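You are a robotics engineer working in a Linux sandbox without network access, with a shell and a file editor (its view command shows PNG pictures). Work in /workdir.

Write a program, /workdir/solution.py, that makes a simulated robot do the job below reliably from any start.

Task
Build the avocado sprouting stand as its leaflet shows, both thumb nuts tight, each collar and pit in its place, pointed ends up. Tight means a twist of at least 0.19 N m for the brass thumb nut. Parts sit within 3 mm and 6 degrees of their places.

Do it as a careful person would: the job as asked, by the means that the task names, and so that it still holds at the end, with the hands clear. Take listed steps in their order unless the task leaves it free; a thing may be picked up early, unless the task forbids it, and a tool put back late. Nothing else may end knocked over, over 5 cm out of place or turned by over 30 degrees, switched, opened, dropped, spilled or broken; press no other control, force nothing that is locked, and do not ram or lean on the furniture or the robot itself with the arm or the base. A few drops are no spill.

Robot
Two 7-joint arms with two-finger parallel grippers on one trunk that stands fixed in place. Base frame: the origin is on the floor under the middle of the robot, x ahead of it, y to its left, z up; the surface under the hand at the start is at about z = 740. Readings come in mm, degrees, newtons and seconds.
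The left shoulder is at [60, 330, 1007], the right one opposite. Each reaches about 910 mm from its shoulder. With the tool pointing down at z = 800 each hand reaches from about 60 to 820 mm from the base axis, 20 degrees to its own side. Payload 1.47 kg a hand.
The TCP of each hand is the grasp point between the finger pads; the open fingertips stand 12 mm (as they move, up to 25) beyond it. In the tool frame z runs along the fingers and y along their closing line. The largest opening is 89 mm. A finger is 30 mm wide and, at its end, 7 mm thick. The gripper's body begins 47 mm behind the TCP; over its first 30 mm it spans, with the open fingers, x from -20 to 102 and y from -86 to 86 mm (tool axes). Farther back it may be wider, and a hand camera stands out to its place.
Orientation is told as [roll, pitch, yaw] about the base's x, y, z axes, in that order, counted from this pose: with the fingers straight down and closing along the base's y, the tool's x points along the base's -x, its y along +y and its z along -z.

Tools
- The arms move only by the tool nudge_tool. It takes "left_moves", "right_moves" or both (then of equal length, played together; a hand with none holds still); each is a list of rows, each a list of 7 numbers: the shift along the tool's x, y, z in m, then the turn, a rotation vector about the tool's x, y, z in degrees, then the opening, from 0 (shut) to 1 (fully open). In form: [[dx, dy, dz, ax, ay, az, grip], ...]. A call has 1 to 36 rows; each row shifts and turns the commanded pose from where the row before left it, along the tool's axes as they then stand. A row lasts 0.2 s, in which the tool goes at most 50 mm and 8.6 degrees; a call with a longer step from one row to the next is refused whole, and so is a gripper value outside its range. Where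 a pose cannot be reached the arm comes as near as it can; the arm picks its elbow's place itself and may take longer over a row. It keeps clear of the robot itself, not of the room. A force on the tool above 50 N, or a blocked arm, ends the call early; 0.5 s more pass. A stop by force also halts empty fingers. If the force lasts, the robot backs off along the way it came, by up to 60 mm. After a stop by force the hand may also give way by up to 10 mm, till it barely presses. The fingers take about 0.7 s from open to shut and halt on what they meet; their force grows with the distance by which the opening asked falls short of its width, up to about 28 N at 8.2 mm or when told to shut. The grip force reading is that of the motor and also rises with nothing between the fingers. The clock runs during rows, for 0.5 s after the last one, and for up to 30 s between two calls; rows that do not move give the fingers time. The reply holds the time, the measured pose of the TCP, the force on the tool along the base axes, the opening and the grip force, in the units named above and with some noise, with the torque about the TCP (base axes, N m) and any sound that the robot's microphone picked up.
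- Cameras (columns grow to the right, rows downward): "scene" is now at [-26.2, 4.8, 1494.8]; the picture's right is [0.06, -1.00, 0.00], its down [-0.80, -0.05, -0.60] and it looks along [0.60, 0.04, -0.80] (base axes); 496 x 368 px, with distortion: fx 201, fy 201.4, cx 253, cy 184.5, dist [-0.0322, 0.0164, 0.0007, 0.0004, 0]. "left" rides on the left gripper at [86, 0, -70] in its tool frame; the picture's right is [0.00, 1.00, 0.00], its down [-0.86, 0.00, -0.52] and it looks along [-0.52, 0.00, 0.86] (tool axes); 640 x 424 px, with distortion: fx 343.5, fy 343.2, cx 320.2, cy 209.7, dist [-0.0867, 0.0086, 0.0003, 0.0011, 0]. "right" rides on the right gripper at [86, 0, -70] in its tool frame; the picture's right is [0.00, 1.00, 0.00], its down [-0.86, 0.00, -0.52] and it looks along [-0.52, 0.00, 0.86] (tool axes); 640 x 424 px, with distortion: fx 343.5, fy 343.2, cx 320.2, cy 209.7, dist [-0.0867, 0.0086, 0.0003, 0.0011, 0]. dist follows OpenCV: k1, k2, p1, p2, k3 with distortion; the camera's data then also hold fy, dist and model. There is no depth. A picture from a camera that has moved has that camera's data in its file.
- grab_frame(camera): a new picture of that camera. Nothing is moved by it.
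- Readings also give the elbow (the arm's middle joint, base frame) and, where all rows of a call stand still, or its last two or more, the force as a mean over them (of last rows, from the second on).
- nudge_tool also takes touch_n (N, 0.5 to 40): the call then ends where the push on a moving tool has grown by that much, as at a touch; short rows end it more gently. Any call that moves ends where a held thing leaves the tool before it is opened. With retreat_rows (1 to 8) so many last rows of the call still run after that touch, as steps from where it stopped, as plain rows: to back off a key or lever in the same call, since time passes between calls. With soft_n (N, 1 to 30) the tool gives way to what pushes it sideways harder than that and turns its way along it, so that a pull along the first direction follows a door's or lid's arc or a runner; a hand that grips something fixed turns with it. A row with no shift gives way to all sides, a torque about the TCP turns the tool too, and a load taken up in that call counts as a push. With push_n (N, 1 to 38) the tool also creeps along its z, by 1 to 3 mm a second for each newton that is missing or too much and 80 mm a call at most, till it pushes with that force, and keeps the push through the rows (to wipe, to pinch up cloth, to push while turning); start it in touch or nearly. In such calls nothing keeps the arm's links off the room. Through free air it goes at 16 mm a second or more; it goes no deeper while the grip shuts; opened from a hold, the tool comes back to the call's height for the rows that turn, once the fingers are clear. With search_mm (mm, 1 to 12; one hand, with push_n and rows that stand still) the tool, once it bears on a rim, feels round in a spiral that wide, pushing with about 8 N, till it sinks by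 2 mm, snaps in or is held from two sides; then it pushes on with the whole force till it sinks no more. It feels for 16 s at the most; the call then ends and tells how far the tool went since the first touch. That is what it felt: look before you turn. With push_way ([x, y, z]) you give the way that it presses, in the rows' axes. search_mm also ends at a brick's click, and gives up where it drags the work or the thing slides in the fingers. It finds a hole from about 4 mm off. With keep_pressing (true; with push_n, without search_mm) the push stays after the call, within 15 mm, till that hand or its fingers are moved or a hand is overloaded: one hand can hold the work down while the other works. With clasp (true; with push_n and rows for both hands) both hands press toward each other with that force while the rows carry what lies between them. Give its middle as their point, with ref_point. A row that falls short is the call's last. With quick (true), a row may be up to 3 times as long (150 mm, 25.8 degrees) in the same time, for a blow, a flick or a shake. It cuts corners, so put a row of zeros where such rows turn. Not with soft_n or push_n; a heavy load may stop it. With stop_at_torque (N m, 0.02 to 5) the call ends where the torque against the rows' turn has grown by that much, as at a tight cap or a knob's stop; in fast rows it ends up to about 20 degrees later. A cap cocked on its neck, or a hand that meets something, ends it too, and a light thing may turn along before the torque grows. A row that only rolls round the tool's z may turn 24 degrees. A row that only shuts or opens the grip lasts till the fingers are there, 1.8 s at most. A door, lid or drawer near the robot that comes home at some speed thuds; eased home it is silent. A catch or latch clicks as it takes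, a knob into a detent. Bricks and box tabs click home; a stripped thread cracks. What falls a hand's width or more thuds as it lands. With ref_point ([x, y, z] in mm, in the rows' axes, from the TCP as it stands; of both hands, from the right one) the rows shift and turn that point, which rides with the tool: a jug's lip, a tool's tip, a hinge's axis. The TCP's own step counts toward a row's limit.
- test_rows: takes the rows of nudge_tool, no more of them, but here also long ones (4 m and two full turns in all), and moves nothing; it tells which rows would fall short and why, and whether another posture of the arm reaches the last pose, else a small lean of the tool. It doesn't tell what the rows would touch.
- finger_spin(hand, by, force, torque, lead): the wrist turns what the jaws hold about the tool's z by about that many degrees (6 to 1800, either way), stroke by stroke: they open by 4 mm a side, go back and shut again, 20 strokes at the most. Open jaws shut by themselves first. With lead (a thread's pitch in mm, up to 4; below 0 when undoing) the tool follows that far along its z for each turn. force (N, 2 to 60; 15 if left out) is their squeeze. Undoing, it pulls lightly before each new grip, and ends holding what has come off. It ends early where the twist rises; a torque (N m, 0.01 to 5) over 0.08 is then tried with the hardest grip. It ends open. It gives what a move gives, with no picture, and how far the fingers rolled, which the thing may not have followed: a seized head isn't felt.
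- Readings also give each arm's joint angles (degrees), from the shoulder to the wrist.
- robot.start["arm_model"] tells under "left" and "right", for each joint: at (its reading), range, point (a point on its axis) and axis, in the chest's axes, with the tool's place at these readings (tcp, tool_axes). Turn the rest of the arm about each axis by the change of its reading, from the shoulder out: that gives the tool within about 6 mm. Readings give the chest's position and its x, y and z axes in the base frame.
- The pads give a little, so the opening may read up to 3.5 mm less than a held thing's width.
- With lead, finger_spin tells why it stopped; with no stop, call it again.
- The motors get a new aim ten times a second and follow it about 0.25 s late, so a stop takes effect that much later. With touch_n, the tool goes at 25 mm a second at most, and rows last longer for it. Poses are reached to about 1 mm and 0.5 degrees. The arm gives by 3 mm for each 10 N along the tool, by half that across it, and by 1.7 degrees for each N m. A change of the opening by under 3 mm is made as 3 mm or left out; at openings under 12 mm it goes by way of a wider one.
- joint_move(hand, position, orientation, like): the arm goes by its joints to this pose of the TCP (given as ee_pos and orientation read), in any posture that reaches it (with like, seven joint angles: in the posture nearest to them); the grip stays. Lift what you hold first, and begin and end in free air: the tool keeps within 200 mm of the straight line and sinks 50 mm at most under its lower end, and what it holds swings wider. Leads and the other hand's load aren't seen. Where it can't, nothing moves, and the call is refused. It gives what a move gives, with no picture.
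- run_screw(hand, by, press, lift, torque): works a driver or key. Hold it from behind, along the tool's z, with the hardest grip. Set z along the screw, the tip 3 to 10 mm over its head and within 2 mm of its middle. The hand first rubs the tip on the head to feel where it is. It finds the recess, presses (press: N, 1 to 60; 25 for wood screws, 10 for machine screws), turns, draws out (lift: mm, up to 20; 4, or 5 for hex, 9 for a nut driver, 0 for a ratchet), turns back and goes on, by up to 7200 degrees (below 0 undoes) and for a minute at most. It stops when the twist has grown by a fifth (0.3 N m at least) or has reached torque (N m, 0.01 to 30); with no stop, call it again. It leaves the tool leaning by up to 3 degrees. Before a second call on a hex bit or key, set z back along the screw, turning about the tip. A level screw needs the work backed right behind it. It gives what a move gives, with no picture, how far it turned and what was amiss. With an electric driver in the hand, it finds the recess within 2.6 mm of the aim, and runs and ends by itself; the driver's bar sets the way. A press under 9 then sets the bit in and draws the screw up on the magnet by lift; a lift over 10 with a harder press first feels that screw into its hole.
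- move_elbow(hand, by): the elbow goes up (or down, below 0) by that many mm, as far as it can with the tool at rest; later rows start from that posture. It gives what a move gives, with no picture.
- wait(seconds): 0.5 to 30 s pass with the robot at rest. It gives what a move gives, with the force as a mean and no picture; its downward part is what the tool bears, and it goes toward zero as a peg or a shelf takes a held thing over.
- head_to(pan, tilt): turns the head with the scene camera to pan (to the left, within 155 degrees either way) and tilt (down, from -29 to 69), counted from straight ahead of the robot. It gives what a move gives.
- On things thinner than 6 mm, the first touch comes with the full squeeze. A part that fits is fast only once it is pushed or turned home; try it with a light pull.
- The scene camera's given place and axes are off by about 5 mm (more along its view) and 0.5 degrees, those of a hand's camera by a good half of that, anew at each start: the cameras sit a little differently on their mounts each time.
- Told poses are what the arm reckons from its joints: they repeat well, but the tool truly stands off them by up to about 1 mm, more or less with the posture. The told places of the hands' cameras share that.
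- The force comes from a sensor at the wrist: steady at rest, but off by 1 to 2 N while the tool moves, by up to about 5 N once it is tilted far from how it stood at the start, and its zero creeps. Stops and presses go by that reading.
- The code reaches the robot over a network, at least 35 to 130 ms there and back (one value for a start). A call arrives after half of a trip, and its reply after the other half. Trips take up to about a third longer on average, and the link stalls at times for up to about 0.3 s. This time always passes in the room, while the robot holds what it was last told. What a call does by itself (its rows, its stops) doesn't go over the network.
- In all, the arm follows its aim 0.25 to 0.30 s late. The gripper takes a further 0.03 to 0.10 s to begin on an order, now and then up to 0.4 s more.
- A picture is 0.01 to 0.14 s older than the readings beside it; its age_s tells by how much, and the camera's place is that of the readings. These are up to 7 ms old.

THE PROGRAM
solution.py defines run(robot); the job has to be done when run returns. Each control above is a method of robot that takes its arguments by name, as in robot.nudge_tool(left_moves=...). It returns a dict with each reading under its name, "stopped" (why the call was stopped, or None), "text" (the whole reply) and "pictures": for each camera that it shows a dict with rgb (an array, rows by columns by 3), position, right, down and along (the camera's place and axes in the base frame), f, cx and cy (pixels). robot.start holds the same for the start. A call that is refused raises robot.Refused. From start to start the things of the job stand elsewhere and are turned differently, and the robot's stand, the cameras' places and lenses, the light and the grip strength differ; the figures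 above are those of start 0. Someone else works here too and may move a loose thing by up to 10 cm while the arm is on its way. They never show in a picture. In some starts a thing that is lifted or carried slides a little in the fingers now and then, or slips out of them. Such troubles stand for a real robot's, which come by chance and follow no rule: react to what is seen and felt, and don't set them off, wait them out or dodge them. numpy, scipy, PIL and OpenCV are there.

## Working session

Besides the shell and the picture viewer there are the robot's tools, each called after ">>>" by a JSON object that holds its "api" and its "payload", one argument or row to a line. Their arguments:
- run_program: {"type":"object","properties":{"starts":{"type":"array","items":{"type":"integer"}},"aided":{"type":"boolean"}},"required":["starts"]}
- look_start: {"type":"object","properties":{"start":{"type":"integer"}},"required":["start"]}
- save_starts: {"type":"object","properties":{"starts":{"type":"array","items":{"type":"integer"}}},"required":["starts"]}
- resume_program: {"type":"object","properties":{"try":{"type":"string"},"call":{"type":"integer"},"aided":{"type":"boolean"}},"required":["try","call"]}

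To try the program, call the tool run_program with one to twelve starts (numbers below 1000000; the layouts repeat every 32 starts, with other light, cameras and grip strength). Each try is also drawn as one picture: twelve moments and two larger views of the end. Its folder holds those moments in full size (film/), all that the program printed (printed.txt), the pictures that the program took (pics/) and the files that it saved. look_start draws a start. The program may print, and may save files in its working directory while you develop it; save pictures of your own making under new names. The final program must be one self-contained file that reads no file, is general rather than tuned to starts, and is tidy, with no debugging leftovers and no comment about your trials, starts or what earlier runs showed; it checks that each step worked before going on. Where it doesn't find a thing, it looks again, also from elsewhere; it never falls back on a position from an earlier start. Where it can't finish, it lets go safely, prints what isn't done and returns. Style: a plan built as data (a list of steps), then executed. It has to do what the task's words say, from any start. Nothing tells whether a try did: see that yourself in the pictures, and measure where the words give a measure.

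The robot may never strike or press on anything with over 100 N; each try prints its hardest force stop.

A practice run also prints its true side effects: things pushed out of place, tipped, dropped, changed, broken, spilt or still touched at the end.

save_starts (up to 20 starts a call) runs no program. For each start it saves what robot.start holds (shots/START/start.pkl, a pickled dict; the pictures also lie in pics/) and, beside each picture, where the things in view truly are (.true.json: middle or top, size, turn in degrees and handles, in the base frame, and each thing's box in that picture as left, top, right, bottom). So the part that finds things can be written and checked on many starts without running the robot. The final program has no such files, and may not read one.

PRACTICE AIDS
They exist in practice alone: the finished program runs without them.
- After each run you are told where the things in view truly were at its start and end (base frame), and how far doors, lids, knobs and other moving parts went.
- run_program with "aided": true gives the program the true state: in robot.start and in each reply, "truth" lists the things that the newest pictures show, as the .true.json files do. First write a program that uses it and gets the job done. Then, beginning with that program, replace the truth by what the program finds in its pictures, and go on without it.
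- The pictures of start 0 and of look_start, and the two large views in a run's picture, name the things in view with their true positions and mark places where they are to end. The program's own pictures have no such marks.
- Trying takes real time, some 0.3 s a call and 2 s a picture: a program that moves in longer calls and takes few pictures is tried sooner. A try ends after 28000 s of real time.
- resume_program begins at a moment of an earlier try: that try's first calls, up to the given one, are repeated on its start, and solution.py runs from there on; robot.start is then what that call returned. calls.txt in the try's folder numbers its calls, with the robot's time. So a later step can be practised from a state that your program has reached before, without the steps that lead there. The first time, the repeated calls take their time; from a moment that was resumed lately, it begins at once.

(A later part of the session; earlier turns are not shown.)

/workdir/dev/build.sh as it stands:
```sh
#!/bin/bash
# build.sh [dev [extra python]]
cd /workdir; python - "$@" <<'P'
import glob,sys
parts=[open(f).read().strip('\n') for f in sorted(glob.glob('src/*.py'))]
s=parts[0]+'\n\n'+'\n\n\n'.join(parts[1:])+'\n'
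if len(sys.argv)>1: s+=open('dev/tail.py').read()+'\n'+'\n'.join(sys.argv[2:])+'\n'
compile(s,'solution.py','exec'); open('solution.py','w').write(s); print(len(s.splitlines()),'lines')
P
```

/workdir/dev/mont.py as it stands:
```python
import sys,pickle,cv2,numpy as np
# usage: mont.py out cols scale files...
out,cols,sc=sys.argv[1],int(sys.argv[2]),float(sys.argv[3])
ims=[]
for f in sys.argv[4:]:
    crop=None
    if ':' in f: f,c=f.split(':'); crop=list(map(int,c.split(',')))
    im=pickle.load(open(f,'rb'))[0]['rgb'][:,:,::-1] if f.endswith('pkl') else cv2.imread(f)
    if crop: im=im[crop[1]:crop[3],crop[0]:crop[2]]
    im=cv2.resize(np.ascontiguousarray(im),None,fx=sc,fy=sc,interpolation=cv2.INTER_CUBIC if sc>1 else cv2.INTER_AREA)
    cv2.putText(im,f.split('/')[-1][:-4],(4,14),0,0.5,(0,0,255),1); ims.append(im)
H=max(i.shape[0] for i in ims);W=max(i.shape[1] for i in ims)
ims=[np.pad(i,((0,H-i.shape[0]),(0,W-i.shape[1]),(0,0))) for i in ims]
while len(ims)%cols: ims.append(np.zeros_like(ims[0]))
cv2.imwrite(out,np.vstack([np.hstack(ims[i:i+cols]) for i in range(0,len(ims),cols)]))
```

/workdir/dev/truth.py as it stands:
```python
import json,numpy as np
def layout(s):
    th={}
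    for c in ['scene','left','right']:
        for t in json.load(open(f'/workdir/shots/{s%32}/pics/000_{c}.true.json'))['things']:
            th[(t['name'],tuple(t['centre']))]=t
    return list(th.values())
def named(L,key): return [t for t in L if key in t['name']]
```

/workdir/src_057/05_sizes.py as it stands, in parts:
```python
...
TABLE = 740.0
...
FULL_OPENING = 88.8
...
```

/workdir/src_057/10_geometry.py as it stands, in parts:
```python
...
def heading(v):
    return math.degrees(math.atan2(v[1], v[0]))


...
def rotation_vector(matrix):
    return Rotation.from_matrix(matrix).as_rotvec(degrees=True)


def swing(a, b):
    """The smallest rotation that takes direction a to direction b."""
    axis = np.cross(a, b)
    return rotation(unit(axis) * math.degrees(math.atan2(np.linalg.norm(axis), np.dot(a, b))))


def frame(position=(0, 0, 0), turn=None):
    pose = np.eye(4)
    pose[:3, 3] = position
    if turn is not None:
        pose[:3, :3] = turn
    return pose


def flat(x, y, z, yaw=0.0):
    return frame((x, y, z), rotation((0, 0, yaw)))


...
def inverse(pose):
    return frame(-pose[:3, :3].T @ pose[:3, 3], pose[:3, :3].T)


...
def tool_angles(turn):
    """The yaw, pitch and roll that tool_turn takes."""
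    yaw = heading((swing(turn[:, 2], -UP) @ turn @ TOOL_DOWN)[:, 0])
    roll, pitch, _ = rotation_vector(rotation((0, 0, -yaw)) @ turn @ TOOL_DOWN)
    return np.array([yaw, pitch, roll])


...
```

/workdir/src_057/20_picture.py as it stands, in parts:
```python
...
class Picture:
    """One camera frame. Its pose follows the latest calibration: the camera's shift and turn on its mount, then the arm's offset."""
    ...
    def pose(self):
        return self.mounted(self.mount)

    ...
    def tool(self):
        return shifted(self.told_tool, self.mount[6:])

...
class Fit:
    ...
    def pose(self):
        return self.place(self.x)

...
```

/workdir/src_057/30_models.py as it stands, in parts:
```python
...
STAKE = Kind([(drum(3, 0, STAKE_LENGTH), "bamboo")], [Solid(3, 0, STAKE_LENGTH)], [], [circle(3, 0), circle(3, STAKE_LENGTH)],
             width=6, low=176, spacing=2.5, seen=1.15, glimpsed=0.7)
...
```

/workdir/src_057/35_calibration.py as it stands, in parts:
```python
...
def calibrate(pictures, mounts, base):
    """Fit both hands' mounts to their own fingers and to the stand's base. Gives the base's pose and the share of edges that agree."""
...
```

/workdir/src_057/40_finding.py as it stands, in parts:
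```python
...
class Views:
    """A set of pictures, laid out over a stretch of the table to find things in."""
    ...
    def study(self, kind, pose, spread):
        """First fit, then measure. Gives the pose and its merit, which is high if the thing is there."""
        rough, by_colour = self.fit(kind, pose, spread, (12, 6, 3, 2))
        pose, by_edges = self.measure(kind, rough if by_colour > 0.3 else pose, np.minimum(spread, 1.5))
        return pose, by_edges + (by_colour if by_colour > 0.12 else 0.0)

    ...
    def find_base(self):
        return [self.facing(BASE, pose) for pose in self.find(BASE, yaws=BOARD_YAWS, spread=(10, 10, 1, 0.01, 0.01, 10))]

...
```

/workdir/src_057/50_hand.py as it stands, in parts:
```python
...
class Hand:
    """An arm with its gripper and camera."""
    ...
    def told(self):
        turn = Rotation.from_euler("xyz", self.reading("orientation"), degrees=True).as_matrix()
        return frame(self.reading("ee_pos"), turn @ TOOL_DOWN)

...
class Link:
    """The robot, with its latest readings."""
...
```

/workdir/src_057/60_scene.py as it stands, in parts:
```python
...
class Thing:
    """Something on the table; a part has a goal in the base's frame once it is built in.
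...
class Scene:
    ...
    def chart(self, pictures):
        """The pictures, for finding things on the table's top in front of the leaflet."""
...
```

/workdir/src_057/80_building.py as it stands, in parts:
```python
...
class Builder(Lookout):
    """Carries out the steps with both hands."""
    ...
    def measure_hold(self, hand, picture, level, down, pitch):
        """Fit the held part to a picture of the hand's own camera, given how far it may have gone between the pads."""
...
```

```bash
cd /workdir && cat > dev/stakes.py <<'E'
import sys,glob,json,pickle,os
exec(open('/workdir/dev/env.py').read())
from multiprocessing import Pool
cv2.setNumThreads(1)
def seats(s):
    class R: start=pickle.load(open(f'/workdir/shots/{s}/start.pkl','rb'))
    L=Link(R); return [inverse(Hand(L,n,k).told)@Picture(R.start['pictures'][n],np.zeros(9)).told for n,k in (('left',1),('right',-1))]
def load(f,mounts,S,opening=FULL_OPENING):
    d=json.load(open(f[:-3]+'json')); d['rgb']=cv2.imread(f)[:,:,::-1].copy(); i=int(f.endswith('right.png'))
    p=Picture(d,mounts[i],None,opening); p.told_tool=p.told@inverse(S[i]); p.file=f; p.n=int(f.split('/')[-1].split('_')[0]); return p
def files(s):
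    r=sorted(glob.glob(f'/workdir/runs/0[56]?_start{s}'))[-1]
    return sorted(glob.glob(r+'/pics/*.png'),key=lambda f:int(f.split('/')[-1].split('_')[0]))[3:]
def calibrated(s):
    fs=files(s); c=f'/tmp/cal{s}.pkl'
    if not os.path.exists(c):
        mounts=[np.zeros(9),np.zeros(9)]; S=seats(s)
        ps=[load(f,mounts,S) for f in fs[:16]]; b=Scene().chart(ps[:8]).find_base()[0]
        b,ag=calibrate(ps[8:]+ps[2:4]+ps[6:8],mounts,flat(*b[:2,3],TABLE,heading(b[:,0]))); pickle.dump((mounts,S,ag),open(c,'wb'))
    return (fs,*pickle.load(open(c,'rb')))
class H:
    def __init__(s,p): s.pose=p.tool; s.opening=p.opening if hasattr(p,'opening') else 5.5; s.part=Thing(STAKE,None)
    pad=Hand.pad
def takes(fs):
    P=[np.array(json.load(open(f[:-3]+'json'))['position']) for f in fs]
    return [i for i in range(2,len(fs)-1) if np.linalg.norm(P[i]-P[i-1])<2 and 990<P[i][2]<1075 and 40<np.linalg.norm(P[i-1]-P[i-2])<70]
def one(s):
    fs,mounts,S,ag=calibrated(s); out=[]
    for i in takes(fs):
        a,b,c,d=[load(f,mounts,S,o) for f,o in zip(fs[i-2:i+2],(28,28,5,5))]
        pad=H(c).pad(); pose=frame((*(c.tool@pad)[:2,3],752))
        for p in (a,b): pose,m=Views([p],*[(x-150,x+150) for x in pose[:2,3]],[]).study(STAKE,pose,(6,6,.02,.02,.02,4))
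        h=H(c); h.hold=inverse(c.tool)@pose; h.hold[1,3]=0
        lv,a1=Builder.measure_hold(None,h,c,1.5,.05,.05); an,a2=Builder.measure_hold(None,h,c,4,5,6)
        used=rotation_vector(swing(c.tool[2,:3],d.tool[2,:3]))
        ns=[int(f.split('/')[-1].split('_')[0]) for f in fs[i:i+6]]
        out.append(f'{s} {ns} ang {tool_angles(c.tool[:3,:3]).round(0)} -> {tool_angles(d.tool[:3,:3]).round(0)} merit {m:.2f} level {a1:.2f} anyhow {a2:.2f} tip {(an-lv)[:3,3].round(1)} used {used.round(1)}')
    return out
ALL=[612,613,614,615,616,617,619,620,621,622,623,624,625,626,627,628,629,630,631,635]
if __name__=='__main__' and sys.argv[0].endswith('stakes.py'):
  with Pool(2) as P:
    for o in P.imap(one,[int(a) for a in sys.argv[1:]] or ALL): print('\n'.join(o),flush=True)
E
time python dev/stakes.py
```

```text
612 [490, 494, 497, 500, 503, 506] ang [-180.   60.    0.] -> [138.  60.   0.] merit 1.45 level 0.12 anyhow 0.12 tip [0. 0. 0.] used [0.  0.1 0. ]
613 [443, 446, 449, 456, 458, 460] ang [180.  30.  -0.] -> [123.  30.   0.] merit 1.58 level 0.80 anyhow 0.80 tip [-0.3  0.  -0.2] used [ 0.4 -0.1  0.2]
614 [415, 418, 424, 427, 436, 442] ang [180.  10.  -0.] -> [-121.   13.    0.] merit 1.50 level 0.59 anyhow 0.90 tip [-10.   -0.   -3.7] used [ 0.6 -3.2  0.1]
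615 [534, 537, 544, 546, 550, 552] ang [165.   0.  -0.] -> [-121.    4.    0.] merit 1.45 level 0.65 anyhow 0.94 tip [-10.3  -0.   -2.4] used [ 0.1 -3.6  0. ]
616 [421, 425, 428, 436, 438, 440] ang [179.  60.  -0.] -> [130.  59.   0.] merit 1.26 level 0.32 anyhow 0.40 tip [ 0.1 -0.   0.1] used [0.2 0.9 0.4]
616 [456, 459, 465, 471, 477, 483] ang [164.  59.  -1.] -> [131.  59.   0.] merit 0.95 level 0.32 anyhow 0.32 tip [-0.1 -0.  -0.1] used [ 0.4 -0.7  0.7]
617 [433, 436, 442, 448, 456, 462] ang [180.  30.   0.] -> [135.  30.   0.] merit 1.37 level 0.69 anyhow 0.71 tip [-0.2 -0.  -0.1] used [0.3 0.2 0.2]
619 [418, 421, 424, 437, 441, 443] ang [-180.   60.   -0.] -> [135.  60.   0.] merit 1.40 level 0.16 anyhow 0.19 tip [0. 0. 0.] used [0.1 0.1 0.1]
619 [456, 459, 466, 471, 477, 483] ang [-164.   59.    2.] -> [135.  59.   0.] merit 0.40 level 0.20 anyhow 0.20 tip [0. 0. 0.] used [-0.7 -0.1 -1.2]
620 [453, 456, 459, 477, 479, 481] ang [180.  60.  -0.] -> [146.  60.  -0.] merit 1.20 level 0.24 anyhow 0.36 tip [2.4 0.  2.8] used [0.1 0.  0.2]
620 [500, 503, 508, 516, 521, 528] ang [164.  58.  -1.] -> [146.  60.  -0.] merit 1.21 level 0.28 anyhow 0.28 tip [-0.1  0.  -0.1] used [ 0.3 -1.9  0.5]
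621 [470, 473, 476, 479, 490, 493] ang [-180.   30.   -0.] -> [127.  30.  -0.] merit 1.44 level 0.66 anyhow 0.67 tip [ 0.4  0.  -0.9] used [0.2 0.3 0.1]
622 [493, 497, 533, 570, 579, 582] ang [165.  11.  -0.] -> [93. 14.  0.] merit 1.58 level 0.64 anyhow 0.89 tip [-7.3  0.  -4.7] used [ 0.5 -2.9  0.1]
622 [630, 633, 647, 649, 651, 653] ang [-160.   71.    2.] -> [-147.   50.   -0.] merit 0.21 level 0.23 anyhow 0.45 tip [-2.1 -0.   0.9] used [-1.2 21.2 -1.5]
623 [445, 448, 455, 458, 464, 470] ang [180.  30.  -0.] -> [129.  30.  -0.] merit 1.13 level 0.88 anyhow 0.89 tip [ 0.8  0.  -1.7] used [-0.   0.1 -0. ]
624 [622, 625, 628, 631, 634, 637] ang [165.  30.  -0.] -> [119.  31.   0.] merit 1.60 level 0.23 anyhow 0.27 tip [ 2.  -0.   2.3] used [ 0.1 -0.7  0.1]
625 [499, 502, 538, 573, 609, 646] ang [165.  10.  -0.] -> [89. 14.  0.] merit 1.47 level 0.63 anyhow 0.88 tip [-10.4  -0.   -3.4] used [ 0.5 -3.5  0.1]
626 [574, 577, 580, 583, 586, 589] ang [165.  10.  -0.] -> [-123.   13.    0.] merit 1.51 level 0.65 anyhow 0.90 tip [-9.3  0.  -4. ] used [ 0.3 -3.4  0.1]
627 [419, 422, 429, 431, 433, 435] ang [-180.   10.   -0.] -> [-120.   13.   -0.] merit 1.51 level 0.64 anyhow 0.92 tip [-10.    0.   -2.5] used [ 0.1 -3.3  0. ]
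628 [463, 467, 473, 476, 482, 487] ang [165.  29.  -1.] -> [125.  31.   0.] merit 0.28 level 0.36 anyhow 0.73 tip [11.5 -0.   1.8] used [ 1.  -2.1  0.6]
629 [484, 487, 493, 498, 505, 511] ang [180.  10.  -0.] -> [-119.   10.   -0.] merit 1.55 level 0.69 anyhow 0.87 tip [-5.5 -0.  -6.2] used [0.4 0.1 0.1]
630 [495, 498, 504, 507, 513, 520] ang [180.  10.  -0.] -> [-125.   13.    0.] merit 1.50 level 0.65 anyhow 0.97 tip [-10.9  -0.   -0.3] used [ 0.2 -3.   0. ]
631 [415, 418, 445, 447, 453, 460] ang [135.  60.  -0.] -> [73. 58.  0.] merit 0.61 level 0.21 anyhow 0.42 tip [5.4 0.  6.6] used [0.1 1.8 0.2]
635 [457, 460, 463, 466, 469, 476] ang [180.  60.  -0.] -> [-179.   60.    0.] merit 1.47 level 0.93 anyhow 0.98 tip [1.8 0.  4.4] used [0.2 0.4 0.4]
635 [518, 522, 525, 531, 535, 541] ang [137.  14.   8.] -> [76. 19.  0.] merit 0.45 level 0.23 anyhow 0.28 tip [ 2.1 -0.   6.5] used [-7.3 -5.2 -2.6]
real	3m6.889s
user	6m7.735s
sys	0m0.806s
```

```bash
cd /workdir && P=runs/056_start612/pics; ls $P | grep png | awk -F_ '$1>=485' | tr '\n' ' '; for s in 612 616 619 620; do cat runs/056_start$s/printed.txt; done; python dev/mont.py pics/m.png 3 0.8 $P/490_*.png $P/494_*.png $P/497_*.png $P/500_*.png $P/503_*.png $P/521_*.png
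```

```text
485_right.png 488_right.png 490_right.png 494_right.png 497_right.png 500_right.png 503_right.png 506_right.png 509_right.png 512_right.png 515_right.png 518_right.png 521_right.png 524_right.png 527_right.png 530_right.png 533_right.png 536_right.png 539_right.png 542_right.png 545_right.png 548_right.png 551_right.png 555_right.png 558_right.png 561_right.png 564_right.png 567_right.png 570_right.png 573_right.png 576_right.png 579_right.png 582_right.png 585_right.png 588_right.png 591_right.png 594_right.png 597_right.png 600_right.png 603_right.png 606_right.png 609_right.png 612_right.png 615_right.png 618_right.png 621_right.png 625_right.png 628_right.png 631_right.png 634_right.png 637_right.png 640_right.png 643_right.png 646_right.png 649_right.png 686_right.png 690_right.png 692_right.png 694_right.png 696_right.png 698_right.png 700_right.png 703_right.png 705_right.png 708_right.png 715_right.png 717_right.png 719_right.png 721_right.png 723_right.png 725_right.png 728_left.png 731_left.png 733_left.png 738_left.png 740_left.png 742_left.png 744_left.png 747_right.png 749_right.png 751_right.png 756_right.png 760_right.png 762_right.png 764_right.png 768_right.png 770_right.png 772_right.png 775_left.png 777_left.png 779_left.png 781_left.png 786_right.png 788_right.png 790_right.png 792_right.png 795_right.png 797_right.png 799_right.png 801_right.png 804_right.png 806_right.png 809_right.png 812_right.png 815_right.png 818_right.png 821_right.png 824_right.png 827_right.png 833_right.png 837_right.png 839_right.png 843_right.png 849_left.png 855_right.png 861_left.png 863_left.png 865_left.png 867_left.png 869_left.png 871_left.png 873_left.png 875_left.png 878_right.png 880_right.png 882_right.png 884_right.png Trouble with the sprouted pit: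 the part does not sit right.
Trouble with the stake: the part does not go into its place.
Trouble with the stake: the part slipped out of the fingers.
The stand is built.
Trouble with the bare pit: the part does not sit right.
Trouble with the stake: the stand is not where it was.
The stand is built.
Trouble with the leafy pit: the part slipped out of the fingers.
Trouble with the stake: the stand is not where it was.
The stand is built.
Trouble with the bare pit: the part does not sit right.
Trouble with the sprouted pit: the part does not sit right.
Trouble with the stake: the stand is not where it was.
The stand is built.
```

View /workdir/pics/m.png

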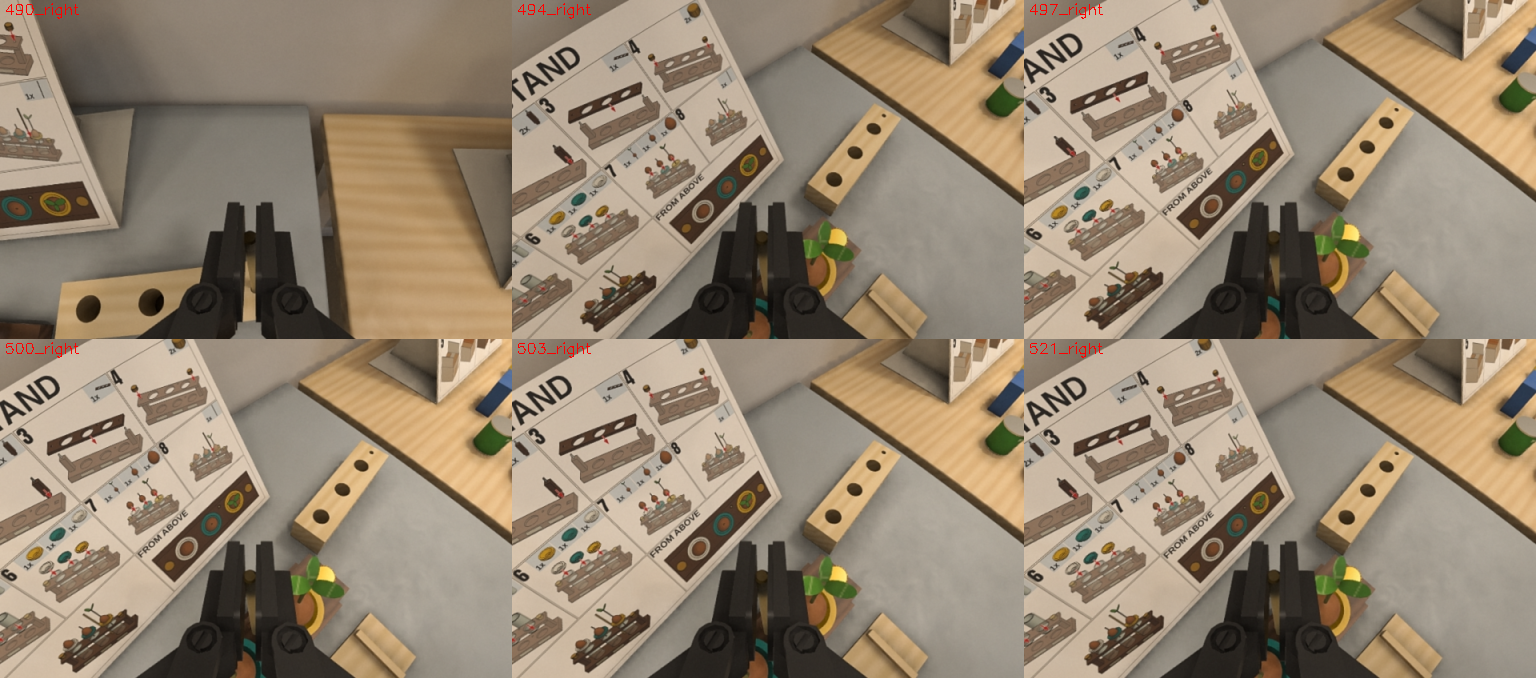

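```bash
cd /workdir && C=280,280,345,424; P=runs/056_start612/pics; python dev/mont.py pics/m.png 7 3 $(for n in 490 494 497 500 503 521 555; do echo $P/${n}_right.png:$C; done) runs/056_start616/pics/425_right.png:$C runs/056_start616/pics/459_right.png:$C runs/056_start619/pics/421_right.png:$C runs/056_start620/pics/456_right.png:$C runs/058_start631/pics/418_right.png:$C runs/058_start635/pics/460_right.png:$C runs/058_start635/pics/469_right.png:$C; grep -n "flat" src/20_picture.py; sed -n 1,200p src/20_picture.py | grep -n -A14 "def sample\|def fingers\|def own"
```

```text
34:    def flat(self):
60:    def sample(self, image, pixels, outside=0.0):
61-        pixels = np.clip(pixels, -1e4, 1e4).astype(np.float32)
62-        if not pixels.size:
63-            return np.zeros(pixels.shape[:-1] + image.shape[2:], np.float32)
64-        grid = pixels if pixels.ndim == 3 else pixels.reshape(1, -1, 2)
65-        values = cv2.remap(image, grid[..., 0], grid[..., 1], cv2.INTER_LINEAR, borderValue=outside)
66-        return values.reshape(pixels.shape[:-1] + image.shape[2:])
67-
68-    def cover(self, pieces, grow=0):
69-        """The mask of what convex pieces, given by their corner points, cover."""
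70-        mask = np.zeros(self.rgb.shape[:2], np.uint8)
71-        pose = self.pose
72-        for points in pieces:
73-            points = points[(points - pose[:3, 3]) @ pose[:3, 2] > 12]
74-            if len(points) > 2:[ WARN:0@0.092] global loadsave.cpp:275 findDecoder imread_('runs/058_start631/pics/418_right.png'): can't open/read file: check file path/integrity
Traceback (most recent call last):
  File "/workdir/dev/mont.py", line 9, in <module>
    if crop: im=im[crop[1]:crop[3],crop[0]:crop[2]]
                ~~^^^^^^^^^^^^^^^^^^^^^^^^^^^^^^^^^
TypeError: 'NoneType' object is not subscriptable
```

View /workdir/pics/m.png

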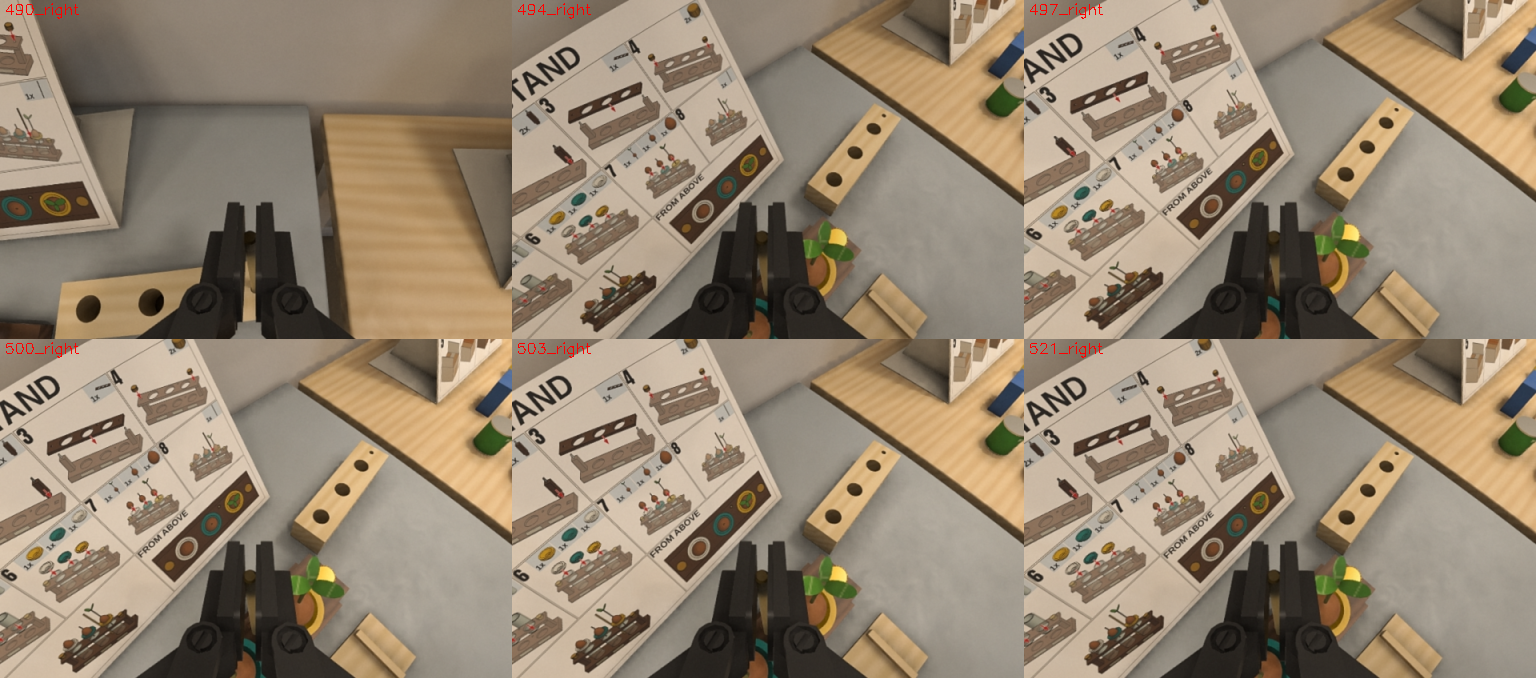

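```bash
cd /workdir && C=280,280,345,424; P=runs/056_start612/pics; python dev/mont.py pics/m.png 7 3 $(for n in 490 494 497 500 503 521 555; do echo $P/${n}_right.png:$C; done) runs/056_start616/pics/425_right.png:$C runs/056_start616/pics/459_right.png:$C runs/056_start619/pics/421_right.png:$C runs/056_start620/pics/456_right.png:$C $(ls runs/058_start631/pics/418_*.png):$C runs/058_start635/pics/460_right.png:$C runs/058_start635/pics/469_right.png:$C; cat src/20_picture.py | sed -n 1,130p
```

```text
# ---------------------------------------------------------------- pictures and edge fitting


class Picture:
    """One camera frame. Its pose follows the latest calibration: the camera's shift and turn on its mount, then the arm's offset."""

    def __init__(self, data, mount, tool=None, opening=0.0):
        self.rgb = np.asarray(data["rgb"])
        u, _, vt = np.linalg.svd(np.array([data["right"], data["down"], data["along"]], float).T)
        self.told = frame(data["position"], u @ vt)
        self.focal = np.array([data["f"], data.get("fy", data["f"])], float)
        self.centre = np.array([data["cx"], data["cy"]], float)
        self.distortion = np.array(data.get("dist", np.zeros(5)), float)
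        self.mount, self.told_tool, self.opening = mount, tool, opening
        self.smooth = cv2.GaussianBlur(self.rgb.astype(np.float32), (0, 0), 0.6)
        self.layers = {}

    @property
    def pose(self):
        return self.mounted(self.mount)

    def mounted(self, mount):
        return shifted(self.told @ offset(mount[:6]), mount[6:])

    @property
    def tool(self):
        return shifted(self.told_tool, self.mount[6:])

    @property
    def eye(self):
        return self.pose[:3, 3]

    @property
    def flat(self):
        """Whether it looks so nearly level that it cannot tell how far off a thing is."""
        return self.told[2, 2] > -0.6

    def pixels(self, points, pose=None):
        pose = self.pose if pose is None else pose
        q = (np.asarray(points, float) - pose[:3, 3]) @ pose[:3, :3]
        depth = np.maximum(q[..., 2], 1.0)
        x, y = q[..., 0] / depth, q[..., 1] / depth
        k1, k2, p1, p2, k3 = self.distortion
        r2 = np.minimum(x * x + y * y, 3.0)
        gain = 1 + r2 * (k1 + r2 * (k2 + r2 * k3))
        bent = np.stack([x * gain + 2 * p1 * x * y + p2 * (r2 + 2 * x * x),
                         y * gain + p1 * (r2 + 2 * y * y) + 2 * p2 * x * y], -1)
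        return bent * self.focal + self.centre

    def rays(self, pixels):
        pixels = np.asarray(pixels, float)
        plain = cv2.undistortPointsIter(((pixels - self.centre) / self.focal).reshape(-1, 1, 2), np.eye(3),
                                        self.distortion, None, None, (3, 30, 1e-7)).reshape(-1, 2)
        return unit(np.c_[plain, np.ones(len(plain))] @ self.pose[:3, :3].T).reshape(pixels.shape[:-1] + (3,))

    def on_level(self, pixels, z):
        rays = self.rays(pixels)
        return self.eye + rays * ((z - self.eye[2]) / np.minimum(rays[..., 2], -0.02))[..., None]

    def sample(self, image, pixels, outside=0.0):
        pixels = np.clip(pixels, -1e4, 1e4).astype(np.float32)
        if not pixels.size:
            return np.zeros(pixels.shape[:-1] + image.shape[2:], np.float32)
        grid = pixels if pixels.ndim == 3 else pixels.reshape(1, -1, 2)
        values = cv2.remap(image, grid[..., 0], grid[..., 1], cv2.INTER_LINEAR, borderValue=outside)
        return values.reshape(pixels.shape[:-1] + image.shape[2:])

    def cover(self, pieces, grow=0):
        """The mask of what convex pieces, given by their corner points, cover."""
        mask = np.zeros(self.rgb.shape[:2], np.uint8)
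        pose = self.pose
        for points in pieces:
            points = points[(points - pose[:3, 3]) @ pose[:3, 2] > 12]
            if len(points) > 2:
                corners = np.clip(self.pixels(points, pose), -3000, 3000) * 16
                cv2.fillConvexPoly(mask, cv2.convexHull(corners.astype(np.int32)), 1, shift=4)
        return cv2.dilate(mask, np.ones((2 * grow + 1,) * 2, np.uint8)) > 0

    def clear(self):
        """1 where neither the fingers nor the picture's border are in the way."""
        mask = np.zeros(self.rgb.shape[:2], np.float32)
        mask[3:-3, 3:-3] = 1
        mask[self.cover([moved(self.tool, p) for p in finger_pieces(self.opening)], 4)] = 0
        return mask

    def tones(self):
        return cv2.split(tone(self).astype(np.float32))

    def layer(self, name):
        """How much each pixel looks like one of the colours. The last few are kept."""
        if name not in self.layers:
            self.layers = dict([*list(self.layers.items())[-2:], (name, LAYERS[name](*self.tones).astype(np.float32))])
        return self.layers[name]

    def recalibrated(self):
        vars(self).pop("clear", None)


class Edges:
    """Points on a model's edges (in its own frame), their directions, and the layer that is high to their left."""

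    def __init__(self, points, tangents, layer):
        self.points, self.tangents, self.layer = points, tangents, layer

    def where(self, keep):
        return Edges(self.points[keep], self.tangents[keep], self.layer)


def loop_edges(corners, layer, spacing=2.0, trim=0.0, inward=True):
    """Edges along a closed loop that runs anticlockwise as the camera sees it."""
    corners = corners if inward else corners[::-1]
    points, tangents = [], []
    for a, b in zip(corners, np.roll(corners, -1, 0)):
        length = np.linalg.norm(b - a)
        if length > 2 * trim + 1e-6:
            count = max(1, int((length - 2 * trim) / spacing))
            along = trim + (np.arange(count) + 0.5) / count * (length - 2 * trim)
            points.append(a + np.outer(along / length, b - a))
            tangents.append(np.tile((b - a) / length, (count, 1)))
    if not points:
        return Edges(np.zeros((0, 3)), np.zeros((0, 3)), layer)
    return Edges(np.vstack(points), np.vstack(tangents), layer)


def outline_edges(picture, pose, pieces, spacing=2.0):
    """The silhouette of a body made of convex pieces, each given as (corner points, layer)."""
    to_camera = inverse(picture.pose) @ pose
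```

View /workdir/pics/m.png

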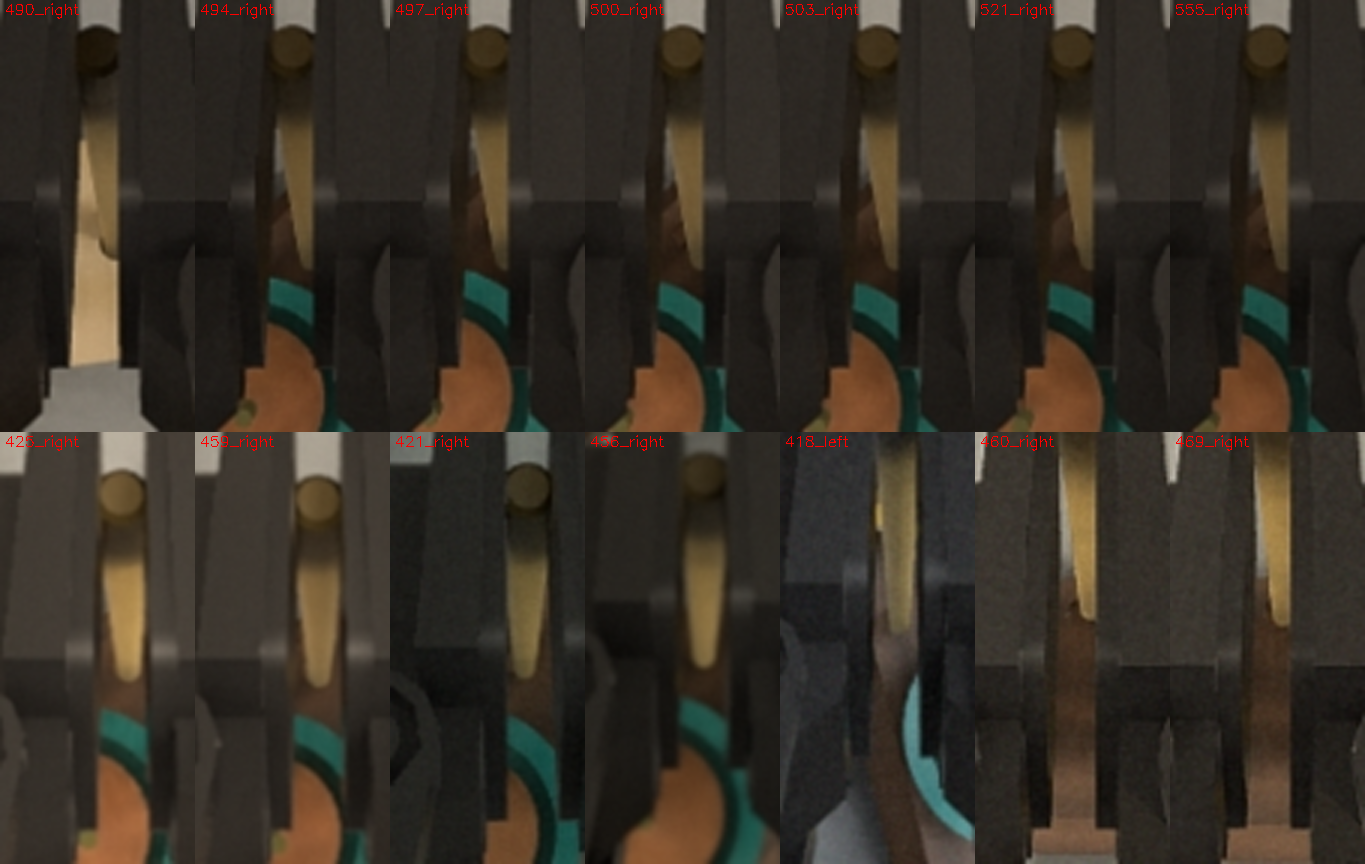

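```bash
cd /workdir && cat dev/tail.py; echo ------; cat dev/resume.py; echo ------; cat dev/x_end.py; echo -----; cat dev/ed.py; grep -n straw src/*.py; grep "^612\|^616\|^619\|^620\|^622" dev/ends_055.txt
```

```text
# ======== development only
import pickle, time, traceback
_LOG=open('log.txt','w')
def log(*a): print(*a,file=_LOG,flush=True)
np.set_printoptions(precision=1,suppress=True,linewidth=200)
NAME={id(v):k for k,v in list(globals().items()) if isinstance(v,Kind)}; NAME.update({id(v):k for d in (COLLARS,PITS) for k,v in d.items()})
_N={'call':0,'pic':0,'B':None}
def six(T): return np.r_[T[:3,3],rotation_vector(T[:3,:3])]
_call=Link.call
def call(self,control,**a):
    r=_call(self,control,**a); _N['call']+=1
    h=a.get('hand') or ('left' if 'left_moves' in a else 'right')
    o={k:(np.round(v,2).tolist() if k=='push_way' else v) for k,v in a.items() if 'moves' not in k and k not in('hand','like','position','orientation')}
    hand=[x for x in _N['B'].hands if x.name==h][0]
    log(f"  #{_N['call']} t{r['time_s']:.0f} {h[0]} {control[:6]} n{len(a.get(h+'_moves',[]))} {o or ''} p{hand.pose[:3,3]} a{tool_angles(hand.pose[:3,:3])} F{np.array(r[h+'_ft_force'])} w{r[h+'_gripper_width']}",('STOP '+str(r['stopped']).replace('the force on the tool changed by as much as was asked','touch').split('; the commanded')[0].replace('stopped in ','').replace(' (left hand)','').replace(' (right hand)','')) if r['stopped'] else '', 'q%s'%np.array(r[h+'_joint angles']).round().astype(int) if len(a.get(h+'_moves',[]))>7 else '')
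    if control=='finger_spin' and not _N.get('fs'): _N['fs']=1; log(r['text'].replace('\n',' | '), [k for k in r if not k.startswith(('left','right'))])
    extra=[l for l in r['text'].split('\n') if not l.startswith(('left_','right_','time_s','chest','head'))and l.strip()]
    if extra and ('push_n' in a or control=='finger_spin' or any('sound' in l or 'hear' in l for l in extra)): log('      ',' | '.join(extra)[:500], 'M',r[h+'_moment'])
    return r
Link.call=call
_picture=Hand.picture
def picture(self):
    p=_picture(self); _N['call']+=1; _N['pic']+=1; p.n=_N['pic']
    pickle.dump(dict(rgb=p.rgb,told=p.told,told_tool=p.told_tool,focal=p.focal,centre=p.centre,distortion=p.distortion,mount=p.mount.copy(),opening=p.opening,hand=self.name,
        truth=_N.get('truth'),call=_N['call'],held=(NAME[id(self.part.kind)],self.hold) if self.part else None,things=[(NAME[id(t.kind)],t.pose,t.goal) for t in _N['B'].scene.things]),open('p%03d.pkl'%p.n,'wb'))
    return p
Hand.picture=picture
_grab=None
def _wrap(cls,name,before=None,after=None):
    f=getattr(cls,name)
    def g(self,*a,**k):
        if before: before(self,*a,**k)
        r=f(self,*a,**k)
        if after: after(self,r,*a,**k)
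        return r
    setattr(cls,name,g)
def _spy(s,r,*a):
    _N['B']=s; g=r.grab_frame
    def grab(**k):
        x=g(**k); _N['truth']=x.get('truth'); return x
    try: r.grab_frame=grab
    except Exception as e: log('nospy',e)
_wrap(Builder,'__init__',before=_spy)
_KIND={NAME[id(v)]:v for v in [*[v for v in list(globals().values()) if isinstance(v,Kind)],*COLLARS.values(),*PITS.values()]}
def _dump(b,st,tag='s'):
    i=list(PARTS.values()).index(st); _N['step']=i; log('STEP',i,list(PARTS)[i],'t%.1f'%b.link.reply['time_s'],'cpu %.0f'%time.process_time())
    th=[(NAME[id(t.kind)],{k:v for k,v in vars(t).items() if k not in('kind','bounded','boxes')}) for t in b.scene.things]
    pickle.dump(dict(t=b.link.reply['time_s'],things=th,table=b.scene.table,clutter=b.scene.clutter,slid={NAME[id(k)]:v for k,v in b.scene.slid.items()},hands=[dict(mount=h.mount,seats=h.seats,aim=h.aim,asked=h.asked) for h in b.hands]),open(tag+'%02d.pkl'%i,'wb'))
def _load(b,blob):
    import base64
    d=pickle.loads(base64.b64decode(blob)); b.scene.table=d['table']; b.scene.clutter=d.get('clutter',b.scene.clutter); _N['on']=True; b.scene.slid.update({_KIND[k]:v for k,v in d.get('slid',{}).items()})
    for n,v in d['things']:
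        t=b.scene.add(_KIND[n],v['pose']); vars(t).update(v)
        if t.goal is not None: t.goal=[p.goal for p in PARTS.values() if p.kind is t.kind and np.allclose(p.goal,t.goal)][0]
        if n=='BASE': b.scene.base=t
    for h,v in zip(b.hands,d['hands']): vars(h).update(v); h.aim=v.get('aim',h.pose)
_wrap(Builder,'build_in',before=_dump)
_wrap(Scene,'take_stock',before=lambda s,*a,**k:_N.update(on=False),after=lambda s,r,*a,**k:(_N.update(on=True),log('STOCK',[(NAME[id(t.kind)],*t.pose[:3,3].round().astype(int).tolist()) for t in s.things if t.goal is None],[h.mount for h in _N['B'].hands])))
_wrap(Builder,'lower',before=lambda s,h,t,*d,**k:(_N.update(pk=0),log('    home',(t@inverse(h.hold))[:3,3])),after=lambda s,r,h,t,*d,**k:log('LOWER',NAME[id(h.part.kind)],r,'pecks',_N['pk'],(h.pose@h.hold-t)[:3,3],'tilt %.1f'%angle_between((h.pose@h.hold)[:3,2],t[:3,2])))
_np=next_peck
def next_peck(m): _N['pk']+=1; return _np(m)
def _tt(p):
    th=_N.get('truth'); th=th['things'] if isinstance(th,dict) else th or []
    c=moved(p.pose,(0,0,p.kind.middle)); key={'STAKE':'stake','NUT':'nut','VASE':'glass','POST':'post','RAIL':'vase rail'}.get(NAME[id(p.kind)],NAME[id(p.kind)])
    t=sorted([t for t in th if key in t['name']],key=lambda t:np.linalg.norm(c-t['centre']))
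    return 'TRUE t%s %s'%(t[0]['tilt'],t[0]['centre']) if t else ''
_wrap(Builder,'poise',after=lambda s,r,h,t:log('POISE',r,(h.pose@h.hold@frame((0,0,17))-t@frame((0,0,17)))[:3,3].round(2).tolist(),'lean',np.degrees((h.pose@h.hold)[:2,2]),'seat',t[:3,3],'nominal',(t-s.scene.base.pose@list(PARTS.values())[_N['step']].goal)[:2,3]))
_wrap(Builder,'sits_right',after=lambda s,r,p,P,l:log('SITS',NAME[id(p.kind)],bool(r),len(P),(p.pose-s.scene.base.pose@p.goal)[:3,3],'tilt %.1f'%tilt(p.pose),np.degrees(p.pose[:2,2]),_tt(p)))
_wrap(Builder,'examine',after=lambda s,r,p:log('EXAMINED',NAME[id(p.kind)],r,'OVERTURNED'*p.overturned,p.pose[:3,3],p.pose[:3,2],_tt(p)))
def _lf(tag):
    def f(v,r,kind,pose,*a,**k):
        if _N.get('on') and len(v.pictures)<=3:
            c=(0,0,kind.low); log(f"    {tag} {NAME[id(kind)]} p{[p.n for p in v.pictures]} ag{r[1]:.2f} at{r[0][:3,3]} d{moved(r[0],c)-moved(pose,c)} r{rotation_vector(r[0][:3,:3]@pose[:3,:3].T)}")
    return f
_wrap(Views,'study',after=_lf('study')); _wrap(Views,'measure',after=lambda v,r,k,*a:_lf('meas')(v,r,k,*a) if k in(BASE,STAND) else None)
_wrap(Builder,"measure_hold",after=lambda s,r,h,p,*a:log(f"    hold p{p.n} {a} ag{r[1]:.2f}",as_six(inverse(h.pad())@r[0]@inverse(h.hold)@h.pad())))
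_st=Builder.sight_tip
def _sight(s,h,p,*a):
    a0=(p.tool@h.hold)[:3,3]; _st(s,h,p,*a); log(f'    tip p{p.n}',(p.tool@h.hold)[:3,3]-a0,'from hole',((p.tool@h.hold)[:3,3]-moved(s.scene.base.pose,(*STAKE_SPOT,RAIL_TOP))))
Builder.sight_tip=_sight
_lm=(lambda s,m,*a:log('  NO MOVE') if not m else log(f"  MOVE {NAME[id(m.part.kind)]} {m.part.pose[:3,3]} {m.hand.name} final={m.final} to {m.goal[:3,3]} cost {m.cost:.0f}",*[f'{tool_angles(x.tool[:3,:3]).round()} c{x.cost:.0f}' for x in (m.pick,m.place)]))
_wrap(Planner,'next_move',after=_lm); _wrap(Planner,'room_making',after=_lm)
_wrap(Planner,'pressing',after=_lm); _wrap(Builder,'put_back',before=lambda b:log('PUT BACK',b.scene.slid[RACK],b.scene.slid[HOLDER]))
_wrap(Builder,'make_room',before=lambda b:_dump(b,b.scene.places[0],'r'))
import sys
_wrap(Builder,'recover',before=lambda b:log(traceback.format_exc()) if sys.exc_info()[0] not in (None,Trouble) else None)
_init=Trouble.__init__
def _ti(self,*a): log('TROUBLE',*a); _init(self,*a)
Trouble.__init__=_ti
PLAN[:]=[(n,(lambda b,*x,f=a.__name__:getattr(b,f)(*x)),x) for n,a,x in PLAN]
_run=run
def run(robot):
    try: _run(robot); log('END t%.0f cpu %.0f pics %d'%(_N['B'].link.reply['time_s'],time.process_time(),_N['pic']))
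    except Exception:
        log(traceback.format_exc()); print(traceback.format_exc()[-90:])
    try:
        r=robot.grab_frame(camera='scene'); th=r.get('truth')
        if th:
            th=th['things'] if isinstance(th,dict) else th
            pickle.dump(th,open('truth_end.pkl','wb'))
    except Exception as e: log('notruth',e)
------
# resume.py RUN step|r|pN [laststep] [extra py|@file] -> builds solution.py, prints try/call   (pN: things as of picture N)
import sys,glob,pickle,base64,subprocess,os
run=glob.glob(f'/workdir/runs/{sys.argv[1]}*')[0]; a=sys.argv[2]; j=int(sys.argv[3]) if len(sys.argv)>3 else 99
rows=[l.split() for l in open(run+'/calls.txt') if l[0].isdigit()]
if a[0]=='p':
    p=pickle.load(open(f'{run}/p{int(a[1:]):03d}.pkl','rb')); off=len(rows)-p.get('total',len(rows))
    grabs=[k for k,r in enumerate(rows) if r[3]=='grab_frame']; npics=len(glob.glob(run+'/p[0-9]*.pkl')); k=grabs[len(grabs)-1-npics+int(a[1:])-1]
    while rows[k][3] in('grab_frame','test_rows'): k-=1
    n=[int(rows[k][0])]; t=float(rows[k][1])
    S=[(pickle.load(open(f,'rb')),f) for f in glob.glob(run+'/[sr][0-9]*.pkl')]; d,f=max((x for x in S if x[0]['t']<=t+.1),key=lambda x:x[0]['t']); i=int(f[-6:-4]) if f[-7]=='s' else -1
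    homes={}
    d['things']=[(nm,dict(pose=T,goal=g,doubtful=bool(g is None and abs(T[2,2])<.9 and nm!='leafy'),**({'home':homes[nm]} if homes.get(nm) is not None else {}))) for nm,T,g in p['things']]
    for h in d['hands']: h.pop('aim'); h.pop('asked')
    raw=pickle.dumps(d)
else:
    i=-1 if a=='r' else int(a)
    f=f'{run}/s{i:02d}.pkl' if i>=0 else [x for x in (f'{run}/r00.pkl',f'{run}/s00.pkl') if os.path.exists(x)][0]
    raw=open(f,'rb').read(); t=pickle.loads(raw)['t']
    n=[int(r[0]) for r in rows if abs(float(r[1])-t)<0.051 and r[3] not in('grab_frame','test_rows')]
x=f"Builder.survey=lambda b:_load(b,{base64.b64encode(raw)!r})\nPLAN[1:]=PLAN[{i+2}:{j+3}]\n"+"\n".join(open(a[1:]).read() if a[0]=='@' else a for a in sys.argv[4:])
subprocess.run(['/workdir/dev/build.sh','dev',x]); print('try',os.path.basename(run),'call',n,'step',i)
------
def _x(b):
    _N['step']=13
    for k in range(5):
        part=b.scene.loose(PITS['leafy'])[0]
        allg=grips(part.kind,1); keep=list(allg); allg[:]=[g for g in keep if g.width>40]
        b.planner.answers.clear(); m=b.planner.aside(part,lambda:0.0,(part.pose,)); allg[:]=keep; _lm(None,m)
        try:
            b.take(m); m.hand.picture(); log('TRUTH',_tt(part)); b.pull_out(m.hand); m.hand.picture(); log('TRUTH',_tt(part))
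            b.set_down(m.hand,m.goal@flat(0,0,0,m.place.turn),m.place)
        except Trouble: b.recover()
        b.look_for(part.kind)
PLAN[1:]=[('x',_x,())]
-----
def sub(f,a,b,n=1):
    f=[x for x in __import__('glob').glob('/workdir/src/*.py') if x.split('/')[-1].startswith(f)][0] if not f.startswith(('/','dev')) else f
    s=open(f).read(); assert s.count(a)>=1,(f,a); assert n==0 or s.count(a)==1,('many',f,a); open(f,'w').write(s.replace(a,b))
src/25_colour.py:48:    "straw": lambda red, blue, light: np.exp(light) * (1 - np.exp(blue)) * ramp(cv2.erode(blue, np.ones((5, 5))), -1.3, -1.0),
src/80_building.py:128:        straw = picture.sample(picture.layer("straw"), pixels, -1.0)
src/80_building.py:129:        stretches = ndimage.find_objects(ndimage.label(straw[:, len(across) // 2] > 0.13)[0])
src/80_building.py:131:        if length > 20 and end < len(along) and straw[end - 20:end + 8].min() > -0.5:
src/80_building.py:132:            middle = round(np.average(np.arange(len(across)), weights=np.maximum(straw[end - 14] - 0.12, 0)))
612 636 15 -87 | 642 -115 630 145 | 636 16 | 632 93 640 -63 637 15 | 633 93 637 15 640 -62 | 633 93 637 15 642 -61 45 | 659 -23
616 654 -17 -95 | 644 -146 664 113 | 654 -16 | 648 -94 655 -17 661 61 | 661 61 655 -18 648 -94 | 661 61 655 -18 650 -92 60 | 672 -58
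619 646 27 -90 | 646 -103 647 157 | 646 26 | 647 105 647 26 645 -52 | 647 105 647 27 646 -52 | 647 105 647 27 646 -52 138 | 668 -12
620 681 60 -79 | 656 188 706 -67 | 681 60 | 667 137 681 61 697 -16 | 666 136 681 61 697 -17 | 667 136 681 61 696 -16 89 | 709 26
622 633 -70 -87 | 641 -200 626 60 | 634 -70 | 633 -69 629 8 638 -147 | 629 8 634 -69 637 -148 | 629 9 634 -69 639 -146 65 | 657 -108
```

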